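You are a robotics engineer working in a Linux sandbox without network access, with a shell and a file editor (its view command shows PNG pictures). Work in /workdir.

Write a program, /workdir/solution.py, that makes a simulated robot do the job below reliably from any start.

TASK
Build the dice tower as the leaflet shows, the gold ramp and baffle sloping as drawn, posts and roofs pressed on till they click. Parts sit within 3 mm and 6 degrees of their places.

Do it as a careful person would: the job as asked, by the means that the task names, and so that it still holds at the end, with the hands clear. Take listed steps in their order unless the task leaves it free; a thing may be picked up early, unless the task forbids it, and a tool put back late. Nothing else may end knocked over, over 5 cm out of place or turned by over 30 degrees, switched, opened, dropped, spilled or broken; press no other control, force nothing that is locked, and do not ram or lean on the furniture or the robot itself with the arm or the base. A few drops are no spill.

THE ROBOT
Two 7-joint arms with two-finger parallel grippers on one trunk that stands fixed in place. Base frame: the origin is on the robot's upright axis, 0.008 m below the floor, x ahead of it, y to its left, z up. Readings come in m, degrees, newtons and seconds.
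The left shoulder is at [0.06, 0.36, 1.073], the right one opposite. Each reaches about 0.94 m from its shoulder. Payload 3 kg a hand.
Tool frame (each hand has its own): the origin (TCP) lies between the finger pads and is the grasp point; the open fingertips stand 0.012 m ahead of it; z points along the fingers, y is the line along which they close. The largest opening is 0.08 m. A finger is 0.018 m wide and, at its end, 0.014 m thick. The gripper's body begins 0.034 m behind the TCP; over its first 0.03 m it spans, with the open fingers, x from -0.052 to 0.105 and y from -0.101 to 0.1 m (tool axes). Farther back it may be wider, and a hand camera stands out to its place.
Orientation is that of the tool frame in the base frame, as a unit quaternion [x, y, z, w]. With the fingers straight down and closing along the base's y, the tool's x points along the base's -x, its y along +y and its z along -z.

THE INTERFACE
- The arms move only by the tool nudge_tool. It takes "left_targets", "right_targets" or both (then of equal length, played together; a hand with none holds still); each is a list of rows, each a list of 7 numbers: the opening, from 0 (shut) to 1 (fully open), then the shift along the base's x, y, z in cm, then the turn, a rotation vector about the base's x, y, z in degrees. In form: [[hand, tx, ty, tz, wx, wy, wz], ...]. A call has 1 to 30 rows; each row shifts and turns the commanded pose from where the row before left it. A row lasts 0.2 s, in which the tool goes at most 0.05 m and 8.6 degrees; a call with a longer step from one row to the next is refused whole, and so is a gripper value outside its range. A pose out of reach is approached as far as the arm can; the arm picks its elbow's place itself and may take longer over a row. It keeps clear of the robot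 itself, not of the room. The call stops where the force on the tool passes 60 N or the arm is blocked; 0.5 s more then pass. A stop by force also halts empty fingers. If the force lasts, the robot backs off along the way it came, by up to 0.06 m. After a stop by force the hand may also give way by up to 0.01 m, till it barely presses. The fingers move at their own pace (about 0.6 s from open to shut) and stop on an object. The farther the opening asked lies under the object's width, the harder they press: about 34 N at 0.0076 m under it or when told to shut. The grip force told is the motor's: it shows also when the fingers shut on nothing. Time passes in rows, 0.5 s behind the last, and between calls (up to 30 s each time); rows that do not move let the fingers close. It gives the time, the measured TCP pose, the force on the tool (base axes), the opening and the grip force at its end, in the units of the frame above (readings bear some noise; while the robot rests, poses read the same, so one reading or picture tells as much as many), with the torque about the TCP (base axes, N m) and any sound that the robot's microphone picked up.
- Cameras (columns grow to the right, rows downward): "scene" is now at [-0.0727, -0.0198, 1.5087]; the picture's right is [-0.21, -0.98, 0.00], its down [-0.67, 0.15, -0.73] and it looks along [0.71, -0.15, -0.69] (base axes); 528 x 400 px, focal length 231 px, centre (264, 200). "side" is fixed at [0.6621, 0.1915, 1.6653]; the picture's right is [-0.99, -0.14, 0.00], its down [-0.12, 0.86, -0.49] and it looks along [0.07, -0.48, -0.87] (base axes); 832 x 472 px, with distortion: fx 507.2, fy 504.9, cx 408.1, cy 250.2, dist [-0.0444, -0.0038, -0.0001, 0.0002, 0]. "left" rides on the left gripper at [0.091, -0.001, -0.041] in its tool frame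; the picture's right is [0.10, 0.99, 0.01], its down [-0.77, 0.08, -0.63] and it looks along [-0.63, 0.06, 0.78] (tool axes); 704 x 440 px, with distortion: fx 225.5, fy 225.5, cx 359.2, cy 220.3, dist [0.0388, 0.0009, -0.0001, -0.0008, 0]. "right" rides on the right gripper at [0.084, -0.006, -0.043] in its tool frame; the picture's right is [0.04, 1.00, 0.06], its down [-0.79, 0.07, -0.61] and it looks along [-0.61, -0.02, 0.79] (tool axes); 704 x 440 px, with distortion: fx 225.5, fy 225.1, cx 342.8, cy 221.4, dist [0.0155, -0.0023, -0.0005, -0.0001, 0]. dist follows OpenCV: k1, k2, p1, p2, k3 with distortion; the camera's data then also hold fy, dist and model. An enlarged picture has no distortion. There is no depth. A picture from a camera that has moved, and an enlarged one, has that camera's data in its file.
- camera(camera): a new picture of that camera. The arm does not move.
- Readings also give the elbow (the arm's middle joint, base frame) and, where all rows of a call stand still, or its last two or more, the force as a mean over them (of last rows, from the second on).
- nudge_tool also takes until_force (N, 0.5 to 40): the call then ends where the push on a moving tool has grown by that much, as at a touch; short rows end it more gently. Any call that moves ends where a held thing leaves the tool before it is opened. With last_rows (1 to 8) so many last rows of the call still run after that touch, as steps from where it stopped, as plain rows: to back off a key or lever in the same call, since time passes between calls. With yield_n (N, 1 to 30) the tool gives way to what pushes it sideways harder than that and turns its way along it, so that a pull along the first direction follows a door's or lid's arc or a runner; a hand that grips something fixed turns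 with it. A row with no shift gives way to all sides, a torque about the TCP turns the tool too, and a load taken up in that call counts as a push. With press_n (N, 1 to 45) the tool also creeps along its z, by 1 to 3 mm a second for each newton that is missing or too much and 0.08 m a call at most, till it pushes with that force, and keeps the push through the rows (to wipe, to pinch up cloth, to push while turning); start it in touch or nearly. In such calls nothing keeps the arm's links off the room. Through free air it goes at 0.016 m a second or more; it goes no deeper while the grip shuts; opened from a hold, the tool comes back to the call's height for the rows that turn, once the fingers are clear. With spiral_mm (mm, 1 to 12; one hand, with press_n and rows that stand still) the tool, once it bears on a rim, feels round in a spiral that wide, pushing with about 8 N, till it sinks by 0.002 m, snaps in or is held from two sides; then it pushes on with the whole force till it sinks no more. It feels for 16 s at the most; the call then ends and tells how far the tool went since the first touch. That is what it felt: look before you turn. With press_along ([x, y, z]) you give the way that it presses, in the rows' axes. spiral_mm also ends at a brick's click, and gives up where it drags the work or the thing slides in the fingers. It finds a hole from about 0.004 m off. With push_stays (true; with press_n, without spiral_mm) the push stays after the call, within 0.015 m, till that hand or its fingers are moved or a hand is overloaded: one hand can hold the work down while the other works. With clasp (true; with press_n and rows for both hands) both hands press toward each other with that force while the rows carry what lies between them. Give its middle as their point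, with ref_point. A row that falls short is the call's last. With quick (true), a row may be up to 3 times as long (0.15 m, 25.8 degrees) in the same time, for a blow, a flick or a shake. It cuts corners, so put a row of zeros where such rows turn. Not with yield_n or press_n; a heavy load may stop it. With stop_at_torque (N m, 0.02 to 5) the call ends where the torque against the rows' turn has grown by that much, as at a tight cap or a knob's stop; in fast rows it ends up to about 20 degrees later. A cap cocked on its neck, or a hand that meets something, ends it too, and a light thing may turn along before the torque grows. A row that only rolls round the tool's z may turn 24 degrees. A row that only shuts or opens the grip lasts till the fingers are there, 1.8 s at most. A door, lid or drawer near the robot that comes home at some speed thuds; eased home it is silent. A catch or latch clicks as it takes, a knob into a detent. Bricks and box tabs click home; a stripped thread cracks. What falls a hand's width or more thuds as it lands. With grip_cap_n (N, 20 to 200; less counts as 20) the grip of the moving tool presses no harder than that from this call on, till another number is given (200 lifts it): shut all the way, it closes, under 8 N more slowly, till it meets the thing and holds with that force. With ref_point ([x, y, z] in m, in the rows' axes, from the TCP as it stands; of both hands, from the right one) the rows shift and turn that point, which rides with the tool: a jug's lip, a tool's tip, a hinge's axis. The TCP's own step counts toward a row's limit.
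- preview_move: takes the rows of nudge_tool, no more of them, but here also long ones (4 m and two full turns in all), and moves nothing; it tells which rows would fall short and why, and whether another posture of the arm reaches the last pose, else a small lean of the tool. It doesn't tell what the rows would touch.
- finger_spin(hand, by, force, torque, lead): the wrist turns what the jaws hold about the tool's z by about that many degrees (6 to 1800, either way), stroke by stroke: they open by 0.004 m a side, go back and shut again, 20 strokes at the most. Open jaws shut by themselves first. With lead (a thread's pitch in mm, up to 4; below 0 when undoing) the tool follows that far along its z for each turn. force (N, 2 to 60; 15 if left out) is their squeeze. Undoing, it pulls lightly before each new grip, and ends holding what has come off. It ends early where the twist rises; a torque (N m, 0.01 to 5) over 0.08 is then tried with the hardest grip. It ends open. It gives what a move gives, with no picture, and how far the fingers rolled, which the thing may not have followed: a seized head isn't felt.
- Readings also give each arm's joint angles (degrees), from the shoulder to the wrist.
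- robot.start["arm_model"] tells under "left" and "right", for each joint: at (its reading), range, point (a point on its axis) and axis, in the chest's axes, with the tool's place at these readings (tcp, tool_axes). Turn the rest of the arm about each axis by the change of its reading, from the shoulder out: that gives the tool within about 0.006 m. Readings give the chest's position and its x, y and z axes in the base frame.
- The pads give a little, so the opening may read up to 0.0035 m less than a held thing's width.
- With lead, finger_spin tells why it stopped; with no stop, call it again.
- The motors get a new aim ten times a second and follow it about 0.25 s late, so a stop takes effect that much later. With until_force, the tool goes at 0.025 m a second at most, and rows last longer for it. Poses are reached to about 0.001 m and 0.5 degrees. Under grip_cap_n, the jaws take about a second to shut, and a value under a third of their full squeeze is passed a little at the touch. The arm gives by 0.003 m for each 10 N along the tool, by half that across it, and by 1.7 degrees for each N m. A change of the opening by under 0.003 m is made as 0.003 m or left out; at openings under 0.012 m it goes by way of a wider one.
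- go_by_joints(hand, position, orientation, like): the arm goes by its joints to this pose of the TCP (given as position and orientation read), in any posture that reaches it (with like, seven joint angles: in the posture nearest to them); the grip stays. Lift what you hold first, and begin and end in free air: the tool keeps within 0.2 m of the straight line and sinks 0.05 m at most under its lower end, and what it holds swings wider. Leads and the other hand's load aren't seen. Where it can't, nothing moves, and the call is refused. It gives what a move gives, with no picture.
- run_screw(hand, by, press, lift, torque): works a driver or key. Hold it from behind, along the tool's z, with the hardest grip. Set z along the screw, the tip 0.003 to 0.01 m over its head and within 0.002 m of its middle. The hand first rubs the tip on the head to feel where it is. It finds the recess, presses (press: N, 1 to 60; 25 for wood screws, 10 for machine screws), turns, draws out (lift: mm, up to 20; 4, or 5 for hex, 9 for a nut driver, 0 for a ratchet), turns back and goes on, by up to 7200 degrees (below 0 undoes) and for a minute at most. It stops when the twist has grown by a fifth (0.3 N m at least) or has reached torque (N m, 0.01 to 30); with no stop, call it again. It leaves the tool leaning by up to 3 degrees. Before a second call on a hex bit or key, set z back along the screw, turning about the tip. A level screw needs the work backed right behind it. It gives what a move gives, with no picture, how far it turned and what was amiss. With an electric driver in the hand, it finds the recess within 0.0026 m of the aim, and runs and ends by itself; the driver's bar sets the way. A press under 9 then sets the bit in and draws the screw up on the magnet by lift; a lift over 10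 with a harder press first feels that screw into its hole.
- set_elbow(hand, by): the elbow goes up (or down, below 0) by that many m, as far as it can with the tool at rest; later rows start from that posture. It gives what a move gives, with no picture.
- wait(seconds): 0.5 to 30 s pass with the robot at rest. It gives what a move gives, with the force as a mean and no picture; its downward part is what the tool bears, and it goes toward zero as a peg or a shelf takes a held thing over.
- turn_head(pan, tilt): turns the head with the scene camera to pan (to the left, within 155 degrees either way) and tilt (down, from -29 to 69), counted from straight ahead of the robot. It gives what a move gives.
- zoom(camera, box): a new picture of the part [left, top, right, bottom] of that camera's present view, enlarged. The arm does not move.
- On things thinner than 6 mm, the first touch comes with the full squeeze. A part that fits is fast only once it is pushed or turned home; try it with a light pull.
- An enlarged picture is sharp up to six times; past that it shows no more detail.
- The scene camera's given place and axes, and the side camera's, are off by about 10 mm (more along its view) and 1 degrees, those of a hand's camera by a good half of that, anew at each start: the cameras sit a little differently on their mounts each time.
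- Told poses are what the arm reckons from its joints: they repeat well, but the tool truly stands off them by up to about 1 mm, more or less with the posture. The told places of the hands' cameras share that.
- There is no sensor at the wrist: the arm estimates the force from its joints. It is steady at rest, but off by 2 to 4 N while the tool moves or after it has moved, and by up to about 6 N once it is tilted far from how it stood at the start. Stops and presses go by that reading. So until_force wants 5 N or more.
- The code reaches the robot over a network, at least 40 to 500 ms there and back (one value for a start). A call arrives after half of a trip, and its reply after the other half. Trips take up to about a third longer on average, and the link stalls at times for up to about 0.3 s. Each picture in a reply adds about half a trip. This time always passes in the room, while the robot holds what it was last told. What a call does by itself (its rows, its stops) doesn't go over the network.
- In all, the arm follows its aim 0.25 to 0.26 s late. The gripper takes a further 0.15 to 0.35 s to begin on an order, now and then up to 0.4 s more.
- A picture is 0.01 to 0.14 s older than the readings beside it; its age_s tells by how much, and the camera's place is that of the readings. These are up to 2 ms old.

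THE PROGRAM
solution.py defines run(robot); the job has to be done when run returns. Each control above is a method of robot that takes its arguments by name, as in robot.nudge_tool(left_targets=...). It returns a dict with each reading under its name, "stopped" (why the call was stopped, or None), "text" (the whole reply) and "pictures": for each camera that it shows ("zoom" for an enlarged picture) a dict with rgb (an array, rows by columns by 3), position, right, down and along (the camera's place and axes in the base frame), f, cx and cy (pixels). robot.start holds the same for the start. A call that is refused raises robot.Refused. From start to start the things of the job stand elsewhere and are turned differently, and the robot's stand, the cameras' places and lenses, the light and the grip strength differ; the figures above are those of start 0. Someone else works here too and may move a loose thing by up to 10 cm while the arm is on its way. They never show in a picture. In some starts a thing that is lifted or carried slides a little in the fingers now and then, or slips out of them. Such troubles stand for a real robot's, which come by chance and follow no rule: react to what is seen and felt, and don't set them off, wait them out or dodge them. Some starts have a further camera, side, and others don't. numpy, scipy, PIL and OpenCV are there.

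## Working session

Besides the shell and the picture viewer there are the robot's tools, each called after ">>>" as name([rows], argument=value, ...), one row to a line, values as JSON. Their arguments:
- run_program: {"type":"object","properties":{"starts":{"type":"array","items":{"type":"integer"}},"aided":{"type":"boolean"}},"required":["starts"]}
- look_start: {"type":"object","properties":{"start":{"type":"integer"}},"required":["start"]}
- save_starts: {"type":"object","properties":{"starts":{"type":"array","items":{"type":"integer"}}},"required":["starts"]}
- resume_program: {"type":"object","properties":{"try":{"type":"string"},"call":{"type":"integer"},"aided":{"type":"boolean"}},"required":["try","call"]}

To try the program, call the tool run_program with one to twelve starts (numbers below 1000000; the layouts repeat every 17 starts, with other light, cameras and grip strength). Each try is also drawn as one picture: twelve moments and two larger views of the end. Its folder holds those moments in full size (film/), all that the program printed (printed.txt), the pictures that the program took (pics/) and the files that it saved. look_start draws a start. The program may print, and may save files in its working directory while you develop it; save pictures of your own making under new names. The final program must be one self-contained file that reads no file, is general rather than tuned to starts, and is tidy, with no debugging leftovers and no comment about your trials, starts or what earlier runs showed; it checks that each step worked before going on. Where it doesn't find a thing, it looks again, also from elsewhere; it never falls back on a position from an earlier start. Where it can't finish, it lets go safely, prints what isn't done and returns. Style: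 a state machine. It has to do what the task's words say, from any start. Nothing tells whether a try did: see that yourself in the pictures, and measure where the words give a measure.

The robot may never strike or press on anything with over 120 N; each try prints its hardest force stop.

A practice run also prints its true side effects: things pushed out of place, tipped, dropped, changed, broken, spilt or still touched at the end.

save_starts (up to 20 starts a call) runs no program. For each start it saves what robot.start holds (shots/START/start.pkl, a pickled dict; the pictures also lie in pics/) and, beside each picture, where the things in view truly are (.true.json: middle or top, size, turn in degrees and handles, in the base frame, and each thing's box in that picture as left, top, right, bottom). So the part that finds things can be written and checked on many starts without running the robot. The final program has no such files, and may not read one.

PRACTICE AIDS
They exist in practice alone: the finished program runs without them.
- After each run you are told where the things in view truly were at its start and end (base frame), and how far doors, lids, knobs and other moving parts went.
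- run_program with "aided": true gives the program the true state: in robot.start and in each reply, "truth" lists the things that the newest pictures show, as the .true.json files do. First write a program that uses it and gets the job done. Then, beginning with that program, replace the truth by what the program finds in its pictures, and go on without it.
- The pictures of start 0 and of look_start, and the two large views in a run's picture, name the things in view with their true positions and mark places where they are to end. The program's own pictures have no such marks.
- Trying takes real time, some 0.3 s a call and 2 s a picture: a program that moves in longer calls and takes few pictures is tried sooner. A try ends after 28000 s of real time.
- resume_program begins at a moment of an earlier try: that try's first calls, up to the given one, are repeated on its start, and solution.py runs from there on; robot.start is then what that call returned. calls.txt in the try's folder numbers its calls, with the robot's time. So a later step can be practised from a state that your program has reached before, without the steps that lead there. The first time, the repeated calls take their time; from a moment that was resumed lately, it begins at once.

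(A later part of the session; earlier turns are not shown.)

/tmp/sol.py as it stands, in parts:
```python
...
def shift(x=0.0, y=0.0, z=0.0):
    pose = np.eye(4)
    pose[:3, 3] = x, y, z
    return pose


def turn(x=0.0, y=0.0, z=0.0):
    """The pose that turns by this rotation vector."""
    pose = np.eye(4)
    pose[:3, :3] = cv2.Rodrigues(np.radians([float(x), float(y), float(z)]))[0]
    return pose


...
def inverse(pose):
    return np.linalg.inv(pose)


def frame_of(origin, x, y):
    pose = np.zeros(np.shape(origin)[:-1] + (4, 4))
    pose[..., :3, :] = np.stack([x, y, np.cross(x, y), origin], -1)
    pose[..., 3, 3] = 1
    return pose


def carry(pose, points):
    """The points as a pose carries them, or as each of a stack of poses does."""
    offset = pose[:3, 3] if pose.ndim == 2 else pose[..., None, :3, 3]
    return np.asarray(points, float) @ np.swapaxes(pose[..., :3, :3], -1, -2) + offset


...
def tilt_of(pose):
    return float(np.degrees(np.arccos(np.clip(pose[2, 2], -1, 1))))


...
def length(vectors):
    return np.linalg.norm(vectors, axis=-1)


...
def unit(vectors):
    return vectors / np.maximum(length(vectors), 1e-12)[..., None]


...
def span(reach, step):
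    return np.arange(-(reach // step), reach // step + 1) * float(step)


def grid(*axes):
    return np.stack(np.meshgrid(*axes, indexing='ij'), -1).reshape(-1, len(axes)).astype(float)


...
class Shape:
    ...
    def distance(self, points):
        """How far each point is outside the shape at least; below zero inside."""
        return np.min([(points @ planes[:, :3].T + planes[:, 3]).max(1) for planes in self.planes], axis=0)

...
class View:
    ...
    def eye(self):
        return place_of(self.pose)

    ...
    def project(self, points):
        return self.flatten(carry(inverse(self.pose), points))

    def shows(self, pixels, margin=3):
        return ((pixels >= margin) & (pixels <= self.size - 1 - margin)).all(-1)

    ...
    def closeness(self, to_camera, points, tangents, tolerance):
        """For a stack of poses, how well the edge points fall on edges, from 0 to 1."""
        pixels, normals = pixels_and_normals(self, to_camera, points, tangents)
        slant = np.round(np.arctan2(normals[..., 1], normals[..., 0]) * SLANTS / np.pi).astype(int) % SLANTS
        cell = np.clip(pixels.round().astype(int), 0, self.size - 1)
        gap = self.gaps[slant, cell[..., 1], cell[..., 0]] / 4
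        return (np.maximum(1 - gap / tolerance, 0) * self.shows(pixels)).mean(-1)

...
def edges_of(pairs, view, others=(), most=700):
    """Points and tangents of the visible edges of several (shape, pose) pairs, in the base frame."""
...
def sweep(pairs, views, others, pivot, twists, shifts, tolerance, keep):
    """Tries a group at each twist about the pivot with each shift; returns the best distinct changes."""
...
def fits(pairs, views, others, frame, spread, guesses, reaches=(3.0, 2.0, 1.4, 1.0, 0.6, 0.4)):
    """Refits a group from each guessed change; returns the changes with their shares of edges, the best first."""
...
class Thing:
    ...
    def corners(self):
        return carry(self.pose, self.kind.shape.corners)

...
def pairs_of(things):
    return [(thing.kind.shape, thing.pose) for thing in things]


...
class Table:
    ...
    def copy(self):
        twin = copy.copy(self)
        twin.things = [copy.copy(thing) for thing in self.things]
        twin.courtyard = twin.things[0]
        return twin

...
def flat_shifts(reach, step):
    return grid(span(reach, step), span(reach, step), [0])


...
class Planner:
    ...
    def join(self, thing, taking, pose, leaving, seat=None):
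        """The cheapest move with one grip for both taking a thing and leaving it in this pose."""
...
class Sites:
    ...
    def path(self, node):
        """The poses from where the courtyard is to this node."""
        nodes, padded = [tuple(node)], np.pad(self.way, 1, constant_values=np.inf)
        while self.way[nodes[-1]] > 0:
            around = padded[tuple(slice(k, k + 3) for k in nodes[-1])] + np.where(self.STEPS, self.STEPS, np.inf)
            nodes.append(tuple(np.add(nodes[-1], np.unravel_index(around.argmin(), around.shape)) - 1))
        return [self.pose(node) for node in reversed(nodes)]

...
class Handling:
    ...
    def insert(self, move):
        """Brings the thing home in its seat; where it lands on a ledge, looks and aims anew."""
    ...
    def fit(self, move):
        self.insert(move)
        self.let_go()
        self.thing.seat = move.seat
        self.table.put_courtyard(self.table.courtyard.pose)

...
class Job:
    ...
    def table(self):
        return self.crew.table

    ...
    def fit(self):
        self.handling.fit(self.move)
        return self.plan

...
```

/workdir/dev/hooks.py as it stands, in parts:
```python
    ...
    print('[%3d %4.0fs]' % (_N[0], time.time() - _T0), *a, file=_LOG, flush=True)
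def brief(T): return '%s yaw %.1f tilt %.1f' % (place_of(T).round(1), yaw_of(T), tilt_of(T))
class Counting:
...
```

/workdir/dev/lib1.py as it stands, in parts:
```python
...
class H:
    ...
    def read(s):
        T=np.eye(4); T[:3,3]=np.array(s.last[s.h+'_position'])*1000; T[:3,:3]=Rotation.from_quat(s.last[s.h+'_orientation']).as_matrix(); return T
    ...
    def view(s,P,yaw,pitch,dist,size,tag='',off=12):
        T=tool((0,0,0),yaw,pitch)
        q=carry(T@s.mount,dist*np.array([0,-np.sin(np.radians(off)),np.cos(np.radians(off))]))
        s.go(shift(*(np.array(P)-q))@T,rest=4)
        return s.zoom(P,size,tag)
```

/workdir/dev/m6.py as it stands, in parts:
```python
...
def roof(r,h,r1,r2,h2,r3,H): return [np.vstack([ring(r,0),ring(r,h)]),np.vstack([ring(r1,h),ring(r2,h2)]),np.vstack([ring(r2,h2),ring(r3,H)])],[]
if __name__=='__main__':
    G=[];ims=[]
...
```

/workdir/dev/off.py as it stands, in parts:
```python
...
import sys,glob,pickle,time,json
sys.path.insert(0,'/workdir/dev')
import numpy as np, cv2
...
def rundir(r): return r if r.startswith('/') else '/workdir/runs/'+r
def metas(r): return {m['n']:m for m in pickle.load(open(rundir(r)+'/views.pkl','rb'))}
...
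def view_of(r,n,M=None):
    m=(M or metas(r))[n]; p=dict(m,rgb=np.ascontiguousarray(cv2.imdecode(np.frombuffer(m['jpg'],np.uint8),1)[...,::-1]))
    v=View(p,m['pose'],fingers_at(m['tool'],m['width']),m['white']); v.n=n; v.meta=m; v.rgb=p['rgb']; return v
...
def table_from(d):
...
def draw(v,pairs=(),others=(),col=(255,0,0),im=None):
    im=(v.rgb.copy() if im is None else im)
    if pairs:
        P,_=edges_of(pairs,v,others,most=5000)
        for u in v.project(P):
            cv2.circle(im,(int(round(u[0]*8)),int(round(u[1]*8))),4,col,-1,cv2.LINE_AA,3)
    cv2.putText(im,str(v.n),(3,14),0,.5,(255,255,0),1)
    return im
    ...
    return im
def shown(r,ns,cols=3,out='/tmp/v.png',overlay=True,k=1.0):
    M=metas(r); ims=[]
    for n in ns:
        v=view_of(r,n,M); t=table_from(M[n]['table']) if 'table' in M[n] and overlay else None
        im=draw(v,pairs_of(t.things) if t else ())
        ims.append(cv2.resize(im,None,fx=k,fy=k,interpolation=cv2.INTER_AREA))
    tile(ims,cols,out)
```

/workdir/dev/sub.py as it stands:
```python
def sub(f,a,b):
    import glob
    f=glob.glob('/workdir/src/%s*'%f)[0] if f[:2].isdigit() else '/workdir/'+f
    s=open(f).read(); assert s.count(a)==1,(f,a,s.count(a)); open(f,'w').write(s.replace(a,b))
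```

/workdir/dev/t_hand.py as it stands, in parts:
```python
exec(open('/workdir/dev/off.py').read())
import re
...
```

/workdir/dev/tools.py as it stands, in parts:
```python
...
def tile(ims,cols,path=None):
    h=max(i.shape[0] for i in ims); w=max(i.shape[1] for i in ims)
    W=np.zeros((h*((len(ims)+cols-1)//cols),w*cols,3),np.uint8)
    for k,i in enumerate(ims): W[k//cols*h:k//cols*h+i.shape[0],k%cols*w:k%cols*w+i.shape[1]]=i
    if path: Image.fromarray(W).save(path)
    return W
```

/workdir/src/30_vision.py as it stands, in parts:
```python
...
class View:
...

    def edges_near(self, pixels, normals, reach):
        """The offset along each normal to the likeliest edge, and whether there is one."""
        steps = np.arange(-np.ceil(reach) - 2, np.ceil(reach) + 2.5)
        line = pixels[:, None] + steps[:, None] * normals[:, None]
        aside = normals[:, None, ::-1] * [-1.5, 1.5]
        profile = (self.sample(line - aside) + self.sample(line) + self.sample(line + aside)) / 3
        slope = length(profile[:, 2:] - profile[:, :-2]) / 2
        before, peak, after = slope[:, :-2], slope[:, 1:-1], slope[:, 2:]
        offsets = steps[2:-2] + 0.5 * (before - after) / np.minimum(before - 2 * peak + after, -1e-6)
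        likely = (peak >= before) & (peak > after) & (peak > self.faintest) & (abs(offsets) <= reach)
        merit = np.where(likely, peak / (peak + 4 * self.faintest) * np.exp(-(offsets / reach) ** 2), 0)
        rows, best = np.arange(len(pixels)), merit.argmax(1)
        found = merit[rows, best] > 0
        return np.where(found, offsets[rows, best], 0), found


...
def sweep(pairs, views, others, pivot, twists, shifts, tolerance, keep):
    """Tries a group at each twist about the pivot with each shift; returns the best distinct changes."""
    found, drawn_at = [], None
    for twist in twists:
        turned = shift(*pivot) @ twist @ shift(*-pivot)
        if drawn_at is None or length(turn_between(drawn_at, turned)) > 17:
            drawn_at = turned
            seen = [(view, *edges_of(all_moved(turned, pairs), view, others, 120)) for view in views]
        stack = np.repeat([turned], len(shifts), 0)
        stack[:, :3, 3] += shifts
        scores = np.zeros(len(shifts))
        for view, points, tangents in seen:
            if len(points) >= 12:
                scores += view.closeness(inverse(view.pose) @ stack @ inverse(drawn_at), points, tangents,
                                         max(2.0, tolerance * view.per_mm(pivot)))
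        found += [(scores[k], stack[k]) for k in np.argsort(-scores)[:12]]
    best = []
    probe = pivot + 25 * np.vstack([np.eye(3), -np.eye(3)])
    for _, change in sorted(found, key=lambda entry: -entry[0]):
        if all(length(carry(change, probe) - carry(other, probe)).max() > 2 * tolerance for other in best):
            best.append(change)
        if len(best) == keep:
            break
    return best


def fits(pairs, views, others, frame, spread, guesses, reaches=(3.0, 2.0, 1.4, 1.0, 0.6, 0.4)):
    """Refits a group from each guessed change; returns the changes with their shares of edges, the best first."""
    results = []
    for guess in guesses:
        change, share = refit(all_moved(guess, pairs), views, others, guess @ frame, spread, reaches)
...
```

```bash
cd /workdir && cat > src/35_search.py <<'E'


# ------------------------------------------------- searching in three dimensions

CELL = 3.0


def even_directions(count):
    """Unit vectors spread evenly over the sphere, the upper half first."""
    z = 1 - (2 * np.arange(count) + 1) / count
    angles = np.arange(count) * np.pi * (3 - np.sqrt(5))
    return np.c_[np.sqrt(1 - z * z) * np.cos(angles), np.sqrt(1 - z * z) * np.sin(angles), z]


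COURSES = even_directions(200)[:100]


def attitudes(kind, play=7.0):
    """Turns that cover every way in which a kind can lie, so close that its corners move by about play."""
    spins = int(np.ceil(2 * np.pi * length(kind.shape.corners[:, :2]).max() / play / len(kind.turns)))
    for up in even_directions(int(4 * np.pi * (kind.shape.radius / play) ** 2)):
        x = unit(np.cross(up, [0, 0, 1]))
        for spin in range(spins):
            yield frame_of(np.zeros(3), x, np.cross(up, x)) @ turn(z=360 * spin / spins / len(kind.turns))


def edges_in_space(views, points, others):
    """Those points, off the other things, at which most views see an edge, and how well for each course."""
    def agreement(scores):
        return np.sort(scores, axis=0)[-max(3, round(0.65 * len(views))):].mean(0)

    points = points[agreement([view.closeness_of_any(points, 3.0) for view in views]) > 0.65]
    for shape, pose in others:
        near = np.flatnonzero(length(points - carry(pose, shape.middle)) < shape.radius + 2)
        points = np.delete(points, near[shape.distance(carry(inverse(pose), points[near])) < 1.8], axis=0)
    scores = np.vstack([
        agreement([view.closeness(inverse(view.pose), some[:, None, None], COURSES[:, None], 3.0) for view in views])
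        for some in np.array_split(points, 1 + len(points) // 2000)])
    sure = scores.max(1, initial=0) > 0.6
    return points[sure], scores[sure]


def votes(kind, points, scores, keep):
    """The poses in which most of a kind's upper edges fall on edges in space."""
    shape = kind.shape
    origin = points.min(0) - shape.radius - 3 * CELL
    cells = ((points - origin) / CELL).round().astype(int)
    size = cells.max(0) + cells.min(0) + 1
    strides = np.array([1, size[0], size[0] * size[1]])
    volume = np.zeros((len(COURSES), size.prod()), np.uint8)
    point, course = np.nonzero(scores > 0.55)
    for step in grid(*[span(1, 1)] * 3).astype(int):
        nearness = np.clip(1.5 - length(origin + CELL * (cells + step) - points) / 4, 0, 1)
        merit = nearness[point] * np.minimum(14 * (scores[point, course] - 0.45), 5)
        np.maximum.at(volume, (course, (cells[point] + step) @ strides), merit.round().astype(np.uint8))
    first, last = cells.min(0) @ strides, cells.max(0) @ strides + 1
    found = []
    for attitude in attitudes(kind):
        upper = np.flatnonzero((np.maximum(shape.face_a @ attitude[2, :3], shape.face_b @ attitude[2, :3]) > 0.2)
                               & ~shape.hollow & ~shape.smooth)
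        some = upper[np.linspace(0, len(upper) - 1, 50).astype(int)]
        offsets = (carry(attitude, shape.points[some] - shape.middle) / CELL).round().astype(int) @ strides
        tally = np.zeros(last - first, np.uint8)
        for course, offset in zip(abs(carry(attitude, shape.tangents[some]) @ COURSES.T).argmax(1), offsets):
            tally += volume[course, first + offset:last + offset]
        best = tally.argmax()
        middle = origin + CELL * np.array(np.unravel_index(first + best, size, order='F'))
        found.append((int(tally[best]), shift(*middle) @ attitude @ shift(*-shape.middle)))
    return distinct(found, shape.middle, 9, keep)
E
python3 - <<'E'
import sys; sys.path.insert(0,'/workdir/dev')
from sub import sub
sub('30','''        found += [(scores[k], stack[k]) for k in np.argsort(-scores)[:12]]
    best = []
    probe = pivot + 25 * np.vstack([np.eye(3), -np.eye(3)])
    for _, change in sorted(found, key=lambda entry: -entry[0]):
        if all(length(carry(change, probe) - carry(other, probe)).max() > 2 * tolerance for other in best):
            best.append(change)
        if len(best) == keep:
            break
    return best
''','''        found += [(scores[k], stack[k]) for k in np.argsort(-scores)[:12]]
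    return distinct(found, pivot, 2 * tolerance, keep)


def distinct(scored, pivot, apart, keep):
    """The best of some (score, pose) pairs that carry the points round a pivot to places so far apart."""
    best = []
    probe = pivot + 25 * np.vstack([np.eye(3), -np.eye(3)])
    for _, pose in sorted(scored, key=lambda entry: -entry[0]):
        if all(length(carry(pose, probe) - carry(other, probe)).max() > apart for other in best):
            best.append(pose)
        if len(best) == keep:
            break
    return best
''')
sub('30','''    def edges_near(self''','''    @functools.cached_property
    def gaps_to_any(self):
        return self.gaps.min(0)

    def closeness_of_any(self, points, tolerance):
        """How well each point falls on an edge of whatever slant."""
        pixels = self.project(points)
        cell = np.clip(pixels.round().astype(int), 0, self.size - 1)
        return np.maximum(1 - self.gaps_to_any[cell[:, 1], cell[:, 0]] / 4 / tolerance, 0) * self.shows(pixels)

    def edges_near(self''')
E
cat > dev/t_hough.py <<'E'
exec(open('/workdir/dev/off.py').read())
def case(r,k):
    M=metas(r); name,old,ns=pickle.load(open(rundir(r)+'/cases.pkl','rb'))[k]
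    views=[view_of(r,n,M) for n in ns]; t=table_from(M[ns[0]]['table'])
    kind=[x for x in vars(t.kit).values() if isinstance(x,Kind) and x.name==name][0]
    tr=[x for n in ns for x in M[n]['truth'] or [] if x['name'].endswith(name)]
    mid=carry(old,kind.shape.middle)
    tr=[x for x in tr if min(length(np.array(x['centre'])*1000-y.middle) for y in t.things)>5]
    tr=min(tr,key=lambda x:length(np.array(x['centre'])*1000-mid),default=None)
    return t,kind,old,views,tr
if __name__=='__main__' and len(sys.argv)>2:
  r=sys.argv[1]; ims=[]
  for k in map(int,sys.argv[2:]):
    t,kind,old,views,tr=case(r,k); t0=time.time()
    mid=np.r_[carry(old,kind.shape.middle)[:2],t.level]
    others=pairs_of([x for x in t.things if length(x.middle-mid)<x.kind.shape.radius+200])
    L=[edges_in_space(views,mid+grid(span(130,1.5),span(130,1.5),z),others) for z in np.array_split(np.arange(2,140,1.5),10)]
    P,S=(np.vstack(x) for x in zip(*L)); t1=time.time()
    G=votes(kind,P,S,12); t2=time.time()
    pairs=[(kind.shape,np.eye(4))]
    F=[fits(pairs,views,others,shift(*kind.shape.middle),(4,4,4,6,6,6),[g],(4,3,2,1.4,1,.7))[0] for g in G]
    c,s=max(F,key=lambda f:f[1])
    print(k,kind.name,len(views),len(P),'%.0f %.0f %.0f s'%(t1-t0,t2-t1,time.time()-t2),np.array([f[1] for f in F]),'tilt %.1f'%tilt_of(c),tr and (carry(c,kind.shape.middle)-1000*np.array(tr['centre']),tr['tilt']))
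    ims.append(draw(views[2],[(kind.shape,c)],others))
    im=np.zeros((440,704,3),np.uint8)
    for p,q in sorted(zip(P-mid,S.max(1)),key=lambda e:e[1]):
        col=(int(min(255,(q-.5)*600)),)*3; cv2.circle(im,(int(220-p[1]*1.6),int(220-p[0]*1.6)),1,col,-1); cv2.circle(im,(int(450+p[2]*1.6),int(220-p[0]*1.6)),1,col,-1)
    ims.append(im)
  tile(ims,2,'/tmp/v.png')
E
grep -h "dropped\|TROUBLE" runs/018_start{8,14}/log.txt | cut -c1-70; python3 dev/t_hough.py 018_start14 5
```

```text
[ 95  162s] dropped window wall [85, 87, 89, 91, 93, 95] vs truth [-0.
[118  191s] dropped window wall [108, 110, 112, 114, 116, 118] vs trut
[143  220s] dropped ramp [133, 135, 137, 139, 141, 143] vs truth [20.5
[171  255s] dropped roof [161, 163, 165, 167, 169, 171] 
[198  284s] dropped crown [188, 190, 192, 194, 196, 198] vs truth [-11
[224  315s] dropped baffle [214, 216, 218, 220, 222, 224] vs truth [-0
[249  346s] dropped post [239, 241, 243, 245, 247, 249] vs truth [-0.9
[273  374s] dropped post [263, 265, 267, 269, 271, 273] vs truth [-0.1
[297  401s] dropped gate wall [287, 289, 291, 293, 295, 297] vs truth 
[323  430s] dropped plain wall [313, 315, 317, 319, 321, 323] vs truth
[ 89  179s] dropped plain wall [79, 81, 83, 85, 87, 89] vs truth [-1.4
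[112  209s] dropped plain wall [102, 104, 106, 108, 110, 112] vs truth
[135  235s] dropped ramp [125, 127, 129, 131, 133, 135] vs truth [ 5. 
[164  266s] dropped roof [154, 156, 158, 160, 162, 164] 
[190  294s] dropped crown [180, 182, 184, 186, 188, 190] vs truth [-2.
[195  302s]    sight TROUBLE the baffle is not where it was shares [0.
[195  302s]    grasp TROUBLE the baffle is not where it was shares [0.
[219  330s] dropped post [209, 211, 213, 215, 217, 219] vs truth [-37.
[242  358s] dropped post [232, 234, 236, 238, 240, 242] vs truth [ 0.3
[268  386s] dropped window wall [258, 260, 262, 264, 266, 268] vs trut
5 post 6 47298 6 5 1 s [0.79 0.69 0.33 0.32 0.37 0.35 0.27 0.25 0.35 0.79 0.37 0.36] tilt 90.0 (array([ 0.32, -0.41, -1.41]), 90)
```

View /tmp/v.png

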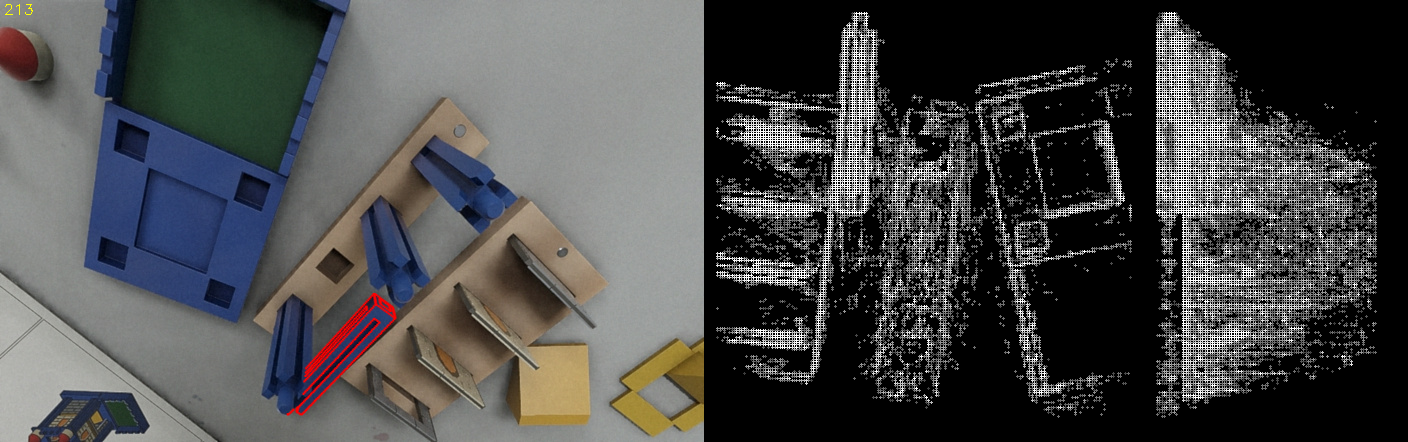

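```bash
cd /workdir && python3 - <<'E'
import sys; sys.path.insert(0,'/workdir/dev')
from sub import sub
sub('30','''    @functools.cached_property
    def gaps_to_any(self):''','''    def without(self, pairs):
        """This view with no edges where these (shape, pose) pairs account for them."""
        known = np.zeros(self.image.shape[:2], np.uint8)
        points, tangents = edges_of(pairs, self, most=50000)
        strokes = self.project(points[:, None] + tangents[:, None] * [[-0.8], [0.8]])
        cv2.polylines(known, strokes.round().astype(np.int32), False, 255, 3)
        twin = copy.copy(self)
        twin.gaps = np.maximum(self.gaps, known)
        return twin

    @functools.cached_property
    def gaps_to_any(self):''')
s=open('src/35_search.py').read()
a=s.index('def edges_in_space'); b=s.index('def votes')
s=s[:a]+'''def edges_in_space(views, floor, others):
    """The points over a floor, off the other things, at which most views see an edge, and how well for each course."""
    def agreement(scores):
        return np.sort(scores, axis=0)[-max(3, round(0.65 * len(views))):].mean(0)

    views = [view.without(others) for view in views]
    layers = (floor + [0, 0, height] for height in np.arange(2, 140, CELL / 2))
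    points = np.vstack([layer[agreement([view.closeness_of_any(layer, TOL) for view in views]) > 0.6] for layer in layers])
    for shape, pose in others:
        near = np.flatnonzero(length(points - carry(pose, shape.middle)) < shape.radius + 2)
        points = np.delete(points, near[shape.distance(carry(inverse(pose), points[near])) < 1.8], axis=0)
    scores = np.vstack([
        agreement([view.closeness(inverse(view.pose), some[:, None, None], COURSES[:, None], TOL) for view in views])
        for some in np.array_split(points, 1 + len(points) // 2000)])
    sure = scores.max(1, initial=0) > 0.55
    return points[sure], scores[sure]


'''+s[b:]
s=s.replace("CELL = 3.0\n","CELL = 3.0\nTOL = 2.0\n")
open('src/35_search.py','w').write(s)
s=open('dev/t_hough.py').read()
a=s.index("    others="); b=s.index("    G=votes")
s=s[:a]+'''    others=pairs_of(t.things); TOL=float(os.environ.get('TOL',2))
    P,S=edges_in_space(views,mid+flat_shifts(130,1.5),others); t1=time.time()
'''+s[b:]
s=s.replace("for k in map(int,sys.argv[2:]):","for k in (map(int,sys.argv[2:]) if sys.argv[2]!='all' else range(len(pickle.load(open(rundir(r)+'/cases.pkl','rb'))))):")
open('dev/t_hough.py','w').write(s)
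E
(for r in 0 3; do python3 dev/t_hough.py 018_start$r all; done > /tmp/a.txt 2>&1 & for r in 8 14; do python3 dev/t_hough.py 018_start$r all; done > /tmp/b.txt 2>&1; wait); cat /tmp/a.txt /tmp/b.txt | sed 's/  */ /g; s/array//; s/ 0\./ ./g'
```

```text
0 gate wall 6 7343 2 4 1 s [0.69 .71 .43 .46 .5 .67 .65 .49 .37 .4 .34 .46] tilt 2.4 (([ .15, -0.23, -0.28]), 2)
1 window wall 6 8112 2 4 1 s [0.35 .48 .38 .53 .47 .54 .38 .48 .54 .44 .44 .54] tilt 90.1 (([ 1.54, 6.31, -3.2 ]), 0)
2 ramp 6 17069 3 11 0 s [0.85 .69 .51 .46 .63 .39 .87 .64 .42 .61 .53 .48] tilt .4 (([0.33, .38, .59]), 0)
3 roof 6 9709 2 0 0 s [0.26 .54 .56 .87 .3 .57 .32 .35 .34 .31 .4 .87] tilt 117.7 None
4 crown 6 9784 2 18 1 s [0.76 .76 .76 .69 .77 .7 .68 .7 .77 .23 .24 .77] tilt .3 (([ .6 , .26, -0.13]), 0)
5 post 6 8828 2 4 1 s [0.24 .25 .25 .35 .41 .25 .32 .44 .37 .23 .28 .23] tilt 175.8 (([ -3.2 , 2.15, -12.87]), 0)
6 post 6 7541 2 3 1 s [0.83 .25 .23 .63 .26 .25 .24 .25 .42 .21 .3 .31] tilt 179.9 (([-41.58, 10.3 , -13.48]), 0)
7 window wall 6 11496 2 4 1 s [0.53 .55 .46 .49 .58 .56 .44 .55 .47 .33 .42 .46] tilt 89.8 (([ 85.37, -15.51, -7. ]), 1)
0 window wall 6 11662 2 4 1 s [0.66 .56 .59 .61 .55 .56 .63 .72 .52 .6 .49 .57] tilt 1.8 (([-0.23, -0.18, .19]), 0)
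1 plain wall 6 8804 2 5 1 s [0.6 .55 .67 .57 .63 .56 .53 .52 .63 .53 .51 .5 ] tilt 178.1 (([-0.21, .17, -1.29]), 0)
2 ramp 6 18837 3 9 0 s [0.9 .65 .53 .62 .49 .4 .44 .46 .5 .42 .42 .47] tilt .3 (([ .04, .19, -1.65]), 0)
3 roof 6 9137 2 0 0 s [0.77 .75 .57 .66 .5 .6 .47 .6 .55 .46 .4 .45] tilt 179.2 None
4 crown 6 18843 3 17 1 s [0.87 .87 .87 .87 .75 .74 .75 .73 .39 .37 .47 .3 ] tilt .0 (([-1.05, .11, 1.25]), 0)
5 baffle 6 14062 2 27 1 s [0.87 .6 .88 .26 .32 .22 .43 .89 .87 .28 .84 .58] tilt .4 (([-0.09, .08, -2.13]), 0)
6 post 6 8642 2 4 1 s [0.75 .36 .32 .3 .29 .53 .32 .48 .39 .25 .34 .34] tilt 179.9 (([ -0.53, -0.76, -11.03]), 0)
7 post 6 12482 3 3 1 s [0.8 .3 .3 .43 .81 .33 .4 .26 .31 .26 .33 .24] tilt 179.9 (([ 40.3 , -1.64, -10.89]), 0)
8 window wall 6 27845 3 5 1 s [0.66 .61 .54 .57 .52 .54 .68 .51 .54 .6 .61 .68] tilt 89.8 (([ 1.48, 5.64, -6.83]), 1)
0 window wall 6 12739 2 5 1 s [0.63 .69 .68 .55 .55 .54 .61 .52 .63 .47 .56 .55] tilt 90.6 (([-1.29, -5.88, -7.55]), 0)
1 window wall 6 12969 2 5 1 s [0.64 .66 .44 .72 .5 .62 .5 .73 .56 .56 .44 .46] tilt 90.0 (([-4.41, -5.5 , -6.57]), 4)
2 ramp 6 1987 1 4 0 s [0.94 .66 .58 .55 .59 .57 .69 .5 .51 .35 .45 .46] tilt .6 (([-0.69, .09, .64]), 0)
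3 roof 6 13868 2 0 0 s [0.82 .79 .8 .82 .53 .79 .59 .51 .58 .61 .46 .46] tilt 178.0 None
4 crown 6 23263 3 24 1 s [0.9 .9 .91 .66 .9 .8 .79 .8 .9 .9 .26 .51] tilt .2 (([-0.42, -0.5 , .65]), 0)
5 baffle 6 6997 2 28 1 s [0.84 .85 .57 .41 .84 .42 .57 .85 .58 .86 .43 .85] tilt .2 (([-0.56, -0.4 , -0.1 ]), 0)
6 post 6 11936 2 4 1 s [0.37 .36 .24 .26 .39 .27 .52 .43 .43 .87 .28 .33] tilt .1 (([-0.54, -0.73, .77]), 0)
7 post 6 13166 3 3 1 s [0.35 .42 .34 .32 .3 .29 .23 .39 .46 .42 .33 .25] tilt 7.6 (([-6.37, 1.36, .8 ]), 0)
8 gate wall 6 30464 4 6 1 s [0.77 .64 .45 .46 .69 .55 .4 .51 .54 .48 .53 .52] tilt 2.2 (([-85.54, 5.15, .64]), 0)
9 plain wall 6 21086 3 6 1 s [0.61 .47 .55 .68 .52 .56 .59 .71 .64 .48 .52 .38] tilt 91.6 (([ 79.53, -2.96, -13.14]), 13)
0 plain wall 6 5333 2 4 1 s [0.47 .51 .59 .42 .55 .46 .4 .56 .47 .4 .43 .35] tilt 5.5 (([-0.09, -0.58, -0.49]), 5)
1 plain wall 6 6043 2 6 1 s [0.41 .53 .42 .38 .4 .46 .4 .36 .4 .45 .4 .38] tilt 7.5 (([-0.64, -0.29, .49]), 5)
2 ramp 6 7246 2 10 0 s [0.81 .56 .51 .57 .49 .46 .41 .47 .39 .44 .5 .39] tilt .6 (([ .01, -0.38, .67]), 0)
3 roof 6 2895 1 0 0 s [0.78 .63 .56 .75 .51 .55 .63 .51 .58 .49 .57 .46] tilt .4 None
4 crown 6 16511 3 19 1 s [0.87 .87 .86 .85 .72 .72 .73 .76 .86 .43 .25 .86] tilt .2 (([-0.09, -1.03, -1.76]), 0)
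5 post 6 6582 2 4 1 s [0.79 .69 .35 .73 .37 .32 .28 .21 .32 .23 .21 .22] tilt 90.0 (([ .32, -0.41, -1.41]), 90)
6 post 6 6999 2 3 1 s [0.29 .8 .39 .24 .2 .26 .25 .3 .22 .24 .33 .82] tilt .0 (([ .09, -0.89, -0.71]), 0)
7 window wall 6 16435 3 3 1 s [0.61 .46 .59 .6 .54 .56 .55 .46 .62 .4 .58 .46] tilt 178.5 (([-0.64, -0.55, -0.16]), 0)
```

```bash
cd /workdir && python3 - <<'E'
import sys; sys.path.insert(0,'/workdir/dev')
from sub import sub
s=open('src/35_search.py').read()
a=s.index('def votes')
s=s[:a]+'''def votes(kind, points, scores, level):
    """For each attitude of a kind, the most of its upper edges that fall on edges in space, and in which pose."""
    shape = kind.shape
    origin = np.r_[points[:, :2].min(0) - shape.radius, level] - 3 * CELL
    cells = ((points - origin) / CELL).round().astype(int)
    size = np.r_[(cells.max(0) + cells.min(0))[:2] + 1, int((HIGHEST_REST + 2 * shape.radius) / CELL) + 50]
    strides = np.array([1, size[0], size[0] * size[1]])
    volume = np.zeros((len(COURSES), size.prod()), np.uint8)
    point, course = np.nonzero(scores > 0.5)
    for step in grid(*[span(1, 1)] * 3).astype(int):
        nearness = np.clip(1.5 - length(origin + CELL * (cells + step) - points) / 4, 0, 1)
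        merit = nearness[point] * np.minimum(14 * (scores[point, course] - 0.4), 5)
        np.maximum.at(volume, (course, (cells[point] + step) @ strides), merit.round().astype(np.uint8))
    for attitude in attitudes(kind):
        upper = np.flatnonzero((np.maximum(shape.face_a @ attitude[2, :3], shape.face_b @ attitude[2, :3]) > -0.15)
                               & ~shape.hollow & ~shape.smooth & ~shape.drawn)
        some = upper[np.linspace(0, len(upper) - 1, 50).astype(int)]
        offsets = (carry(attitude, shape.points[some] - shape.middle) / CELL).round().astype(int) @ strides
        first = round(3 - carry(attitude, shape.corners - shape.middle)[:, 2].min() / CELL) * strides[2]
        tally = np.zeros(int(HIGHEST_REST / CELL) * strides[2], np.uint8)
        for course, offset in zip(abs(carry(attitude, shape.tangents[some]) @ COURSES.T).argmax(1), first + offsets):
            tally += volume[course, offset:offset + len(tally)]
        middle = origin + CELL * np.array(np.unravel_index(first + tally.argmax(), size, order='F'))
        yield int(tally.max()), shift(*middle) @ attitude @ shift(*-shape.middle)
'''
s=s.replace("TOL = 2.0\n","TOL = 2.0\nHIGHEST_REST = 60.0\nAGREE=0.65\n").replace("0.65 * len","AGREE * len")
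open('src/35_search.py','w').write(s)
E
cat > dev/t_hough.py <<'E'
exec(open('/workdir/dev/off.py').read())
TOL=float(os.environ.get('TOL',2)); AGREE=float(os.environ.get('AGREE',.65))
r=sys.argv[1]; M=metas(r); back=[]; ims=[]
for k,(name,old,ns) in enumerate(pickle.load(open(rundir(r)+'/cases.pkl','rb'))):
    t=table_from(M[ns[0]]['table']); t.things+=back
    kind=[x for x in vars(t.kit).values() if isinstance(x,Kind) and x.name==name][0]
    tr=[x for n in ns for x in M[n]['truth'] or [] if x['name'].endswith(name)]
    mid=carry(old,kind.shape.middle)
    tr=[x for x in tr if min(length(np.array(x['centre'])*1000-y.middle) for y in t.things)>5]
    tr=min(tr,key=lambda x:length(np.array(x['centre'])*1000-mid),default=None)
    if 'wall' not in name and name!='post': continue
    views=[view_of(r,n,M) for n in ns]; t0=time.time()
    mid=np.r_[mid[:2],t.level]; others=pairs_of(t.things)
    P,S=edges_in_space(views,mid+flat_shifts(130,1.5),others); t1=time.time()
    V=list(votes(kind,P,S,t.level)); G=distinct(V,kind.shape.middle,9,8)+distinct([v for v in V if tilt_of(v[1])<25],kind.shape.middle,9,3)+[old]; t2=time.time()
    pairs=[(kind.shape,np.eye(4))]
    F=[fits(pairs,views,others,shift(*kind.shape.middle),(4,4,4,6,6,6),[g],(3,2,1.4,1,.7))[0] for g in G]
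    err=lambda c:length(carry(c,kind.shape.middle)-1000*np.array(tr['centre']))
    sc={id(p):s for s,p in V}
    print(k,name[:4],tr['tilt'],len(P),' '.join('%d:%d%s'%(sc.get(id(g),0),100*f[1],('*' if tilt_of(f[0])<120 else 'v') if err(f[0])<2.2 else '') for g,f in zip(G,F)))
    c,s=min(F,key=lambda f:err(f[0])+5*(tilt_of(f[0])>120)); back.append(Thing(kind,c))
E
cat > /tmp/both.sh <<'E'
(for r in 0 3; do python3 dev/$1 018_start$r; done > /tmp/a.txt 2>&1 & for r in 8 14; do python3 dev/$1 018_start$r; done > /tmp/b.txt 2>&1; wait); cat /tmp/a.txt /tmp/b.txt
E
bash /tmp/both.sh t_hough.py
```

```text
0 gate 2 7343 159:56 151:40 146:52 143:45 143:48 139:43 139:43 138:55 159:56 146:52 139:43 0:69*
1 wind 0 8112 179:50 175:47 148:41 143:42 136:41 136:36 136:43 133:43 175:47 148:41 143:42 0:61*
5 post 0 3757 153:34* 149:51 145:27 143:35 139:33 138:28 137:34 137:29 153:34* 143:35 137:34 0:84*
6 post 0 1955 127:34 124:24 123:28 118:68 118:27 116:28 114:21 113:25 127:34 123:28 113:25 0:75*
7 wind 1 6017 169:41 154:42 153:39 152:36 132:36v 128:20 122:18 119:22 169:41 152:36 112:38 0:58*
0 wind 0 11662 187:50 178:52 172:46 161:51 152:45 140:45 137:54 137:49 187:50 161:51 134:46 0:68*
1 plai 0 8804 168:54 161:57 151:48 148:52 137:37 137:40 136:31 131:37 161:57 148:52 137:37 0:65*
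6 post 0 8576 151:88* 145:32 139:31 137:35 135:31 135:47 134:36 133:66* 151:88* 145:32 137:35 0:89*
7 post 0 5946 127:52* 127:31 121:36 121:48 120:33 119:39 119:26 119:35 127:52* 121:36 120:33 0:84*
8 wind 1 18616 190:54 189:53 187:54 176:51 159:55 157:54 156:50 156:55 190:54 176:51 156:50 0:67
0 wind 0 12739 185:65 179:56 159:51 154:45 140:48 136:49 135:47 134:49 185:65 140:48 127:48 0:76*
1 wind 4 12969 187:53 169:49 166:49 162:45 160:42 159:46 159:47 159:47 169:49 159:46 148:51 0:54*
6 post 0 4560 149:88* 142:77 142:30 140:28 138:33 137:57v 134:34 132:27 149:88* 140:28 134:34 0:86*
7 post 0 4404 175:87* 152:37 148:27 146:74 145:76 142:36 140:44 140:29 175:87* 142:36 140:44 0:86*
8 gate 0 21650 175:63 161:43 154:48 150:53 145:46 139:53 139:43 139:43 175:63 138:46 138:47 0:73*
9 plai 13 8589 166:45 163:44 153:37 152:47 149:52 147:52v 142:35 130:44 166:45 163:44 130:44 0:50
0 plai 5 5333 168:44 151:49 143:45 119:27 114:23 114:19 111:37 111:23 168:44 111:37 106:34 0:47*
1 plai 5 6043 173:42 154:44 152:49 122:33 120:26 117:32 117:25 117:40 173:42 113:45 111:43 0:49*
5 post 90 5640 180:36 176:62 166:31* 157:69 155:29* 152:27 148:37 148:27 53:16 35:16 35:19 0:14
6 post 0 3317 148:83* 147:35 146:44 146:40 142:73 141:32 137:31 134:27 148:83* 147:35 146:44 0:82*
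7 wind 0 13388 160:58 156:44 152:47 151:49 132:23 131:44 130:16 129:41 160:58 131:44 114:40 0:65*
```

```bash
cd /workdir && cat >> src/35_search.py <<'E'


def cube(reach, step):
    return grid(*[span(reach, step)] * 3)


def polish(kind, poses, views, others, level, twists, shifts, reaches):
    """Fits from near each of these poses, the best first, but for those that sink in the table."""
    found = []
    for pose in poses:
        pairs, middle = [(kind.shape, pose)], carry(pose, kind.shape.middle)
        guesses = sweep(pairs, views, others, middle, twists, shifts, 1.2, 3)
        found += [(share, change @ pose)
                  for change, share in fits(pairs, views, others, shift(*middle), (4, 4, 4, 6, 6, 6), guesses, reaches)]
    return sorted(((share, pose) for share, pose in found if carry(pose, kind.shape.corners)[:, 2].min() > level - 3),
                  key=lambda fit: -fit[0])


def locate(kind, views, others, floor, hints):
    level, middle = floor[0, 2], kind.shape.middle
    voted = list(votes(kind, *edges_in_space(views, floor, others), level))
    poses = distinct(voted, middle, 9, 8) + distinct([vote for vote in voted if tilt_of(vote[1]) < 25], middle, 9, 2)
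    rough = polish(kind, poses + hints, views, others, level, [np.eye(4)], cube(12, 1.5), (3, 2, 1.4, 1, 0.7))
    return rough, polish(kind, distinct(rough, middle, 4, 4), views, others, level, [turn(*twist) for twist in cube(6, 3)], cube(3, 1), (1.4, 1, 0.7))
E
python3 - <<'E'
s=open('/workdir/dev/t_hough.py').read()
a=s.index("    P,S=")
s=s[:a]+'''    R,F=locate(kind,views,others,mid+flat_shifts(130,1.5),[old] if os.environ.get('HINT') else [])
    err=lambda c:length(carry(c,kind.shape.middle)-1000*np.array(tr['centre']))
    sh=lambda F:' '.join('%d/%d%s'%(100*s,tilt_of(c),'*' if err(c)<2.2 else '(%d)'%err(c)) for s,c in F)
    D=distinct(F,kind.shape.middle,3,4); F=[f for f in F if any(f[1] is d for d in D)]
    print(k,name[:4],tr['tilt'],'%.0fs'%(time.time()-t0),sh(R[:3]),'|',sh(F))
    s,c=min(F+[(0,old)],key=lambda f:err(f[1])+5*(tilt_of(f[1])>120)); back.append(Thing(kind,c))
'''
open('/workdir/dev/t_hough.py','w').write(s)
E
bash /tmp/both.sh t_hough.py
```

```text
0 gate 2 25s 71/2* 71/2* 67/4* | 71/2* 70/1* 66/177* 63/2(8)
1 wind 0 26s 61/179* 59/178* 52/4* | 65/0* 63/0* 58/179* 55/177(5)
5 post 0 26s 48/177(4) 47/177(5) 45/3(3) | 85/0* 84/0* 78/179(5) 41/0(6)
6 post 0 26s 74/0* 74/0* 74/0* | 75/0* 35/0(3) 35/179(3) 34/0*
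7 wind 1 25s 55/177* 53/173* 52/5* | 59/1* 56/177* 55/179(3) 52/179*
0 wind 0 26s 70/1* 70/1* 62/178* | 69/1* 69/1* 66/178* 59/5(7)
1 plai 0 25s 66/178* 62/1(3) 62/1(3) | 65/3(4) 65/179* 64/0* 64/2(3)
6 post 0 26s 88/0* 88/0* 88/0* | 89/0* 84/0* 81/179(4) 81/179(4)
7 post 0 26s 84/0* 84/0* 76/179* | 84/0* 84/0* 77/179(3) 74/179(3)
8 wind 1 28s 65/3(12) 65/3(12) 64/2(11) | 67/0* 66/1* 66/173(2) 65/178*
0 wind 0 26s 75/2* 75/2* 73/177* | 77/1* 76/178* 73/177* 64/0(9)
1 wind 4 26s 59/174(2) 59/3(11) 59/3(11) | 64/176(2) 58/9(14) 57/6(9) 56/176(20)
6 post 0 26s 88/0* 88/0* 88/0* | 86/0* 80/179(6) 80/179(4) 76/179(2)
7 post 0 26s 88/0* 88/0* 87/0* | 86/0* 86/0* 77/179(3) 75/179(2)
8 gate 0 27s 68/177* 58/3(9) 58/3(9) | 73/1* 69/177* 61/0(8) 53/3(6)
9 plai 13 26s 66/167* 61/170* 58/164(11) | 69/165* 67/167* 61/170(2) 59/166(2)
0 plai 5 24s 63/6* 63/6* 59/5* | 63/173* 60/6* 56/3(2) 55/4(9)
1 plai 5 26s 54/6* 54/6* 53/4* | 54/173* 54/6* 51/3(3) 50/173(4)
5 post 90 26s 80/89* 79/89* 71/90(12) | 79/89* 68/90(12) 65/89* 61/90(16)
6 post 0 26s 84/0* 84/0* 83/0* | 83/0* 76/179(6) 74/179(5) 73/0*
7 wind 0 26s 66/2* 66/2* 58/4(4) | 67/1* 61/177* 60/175(4) 59/175(6)
```

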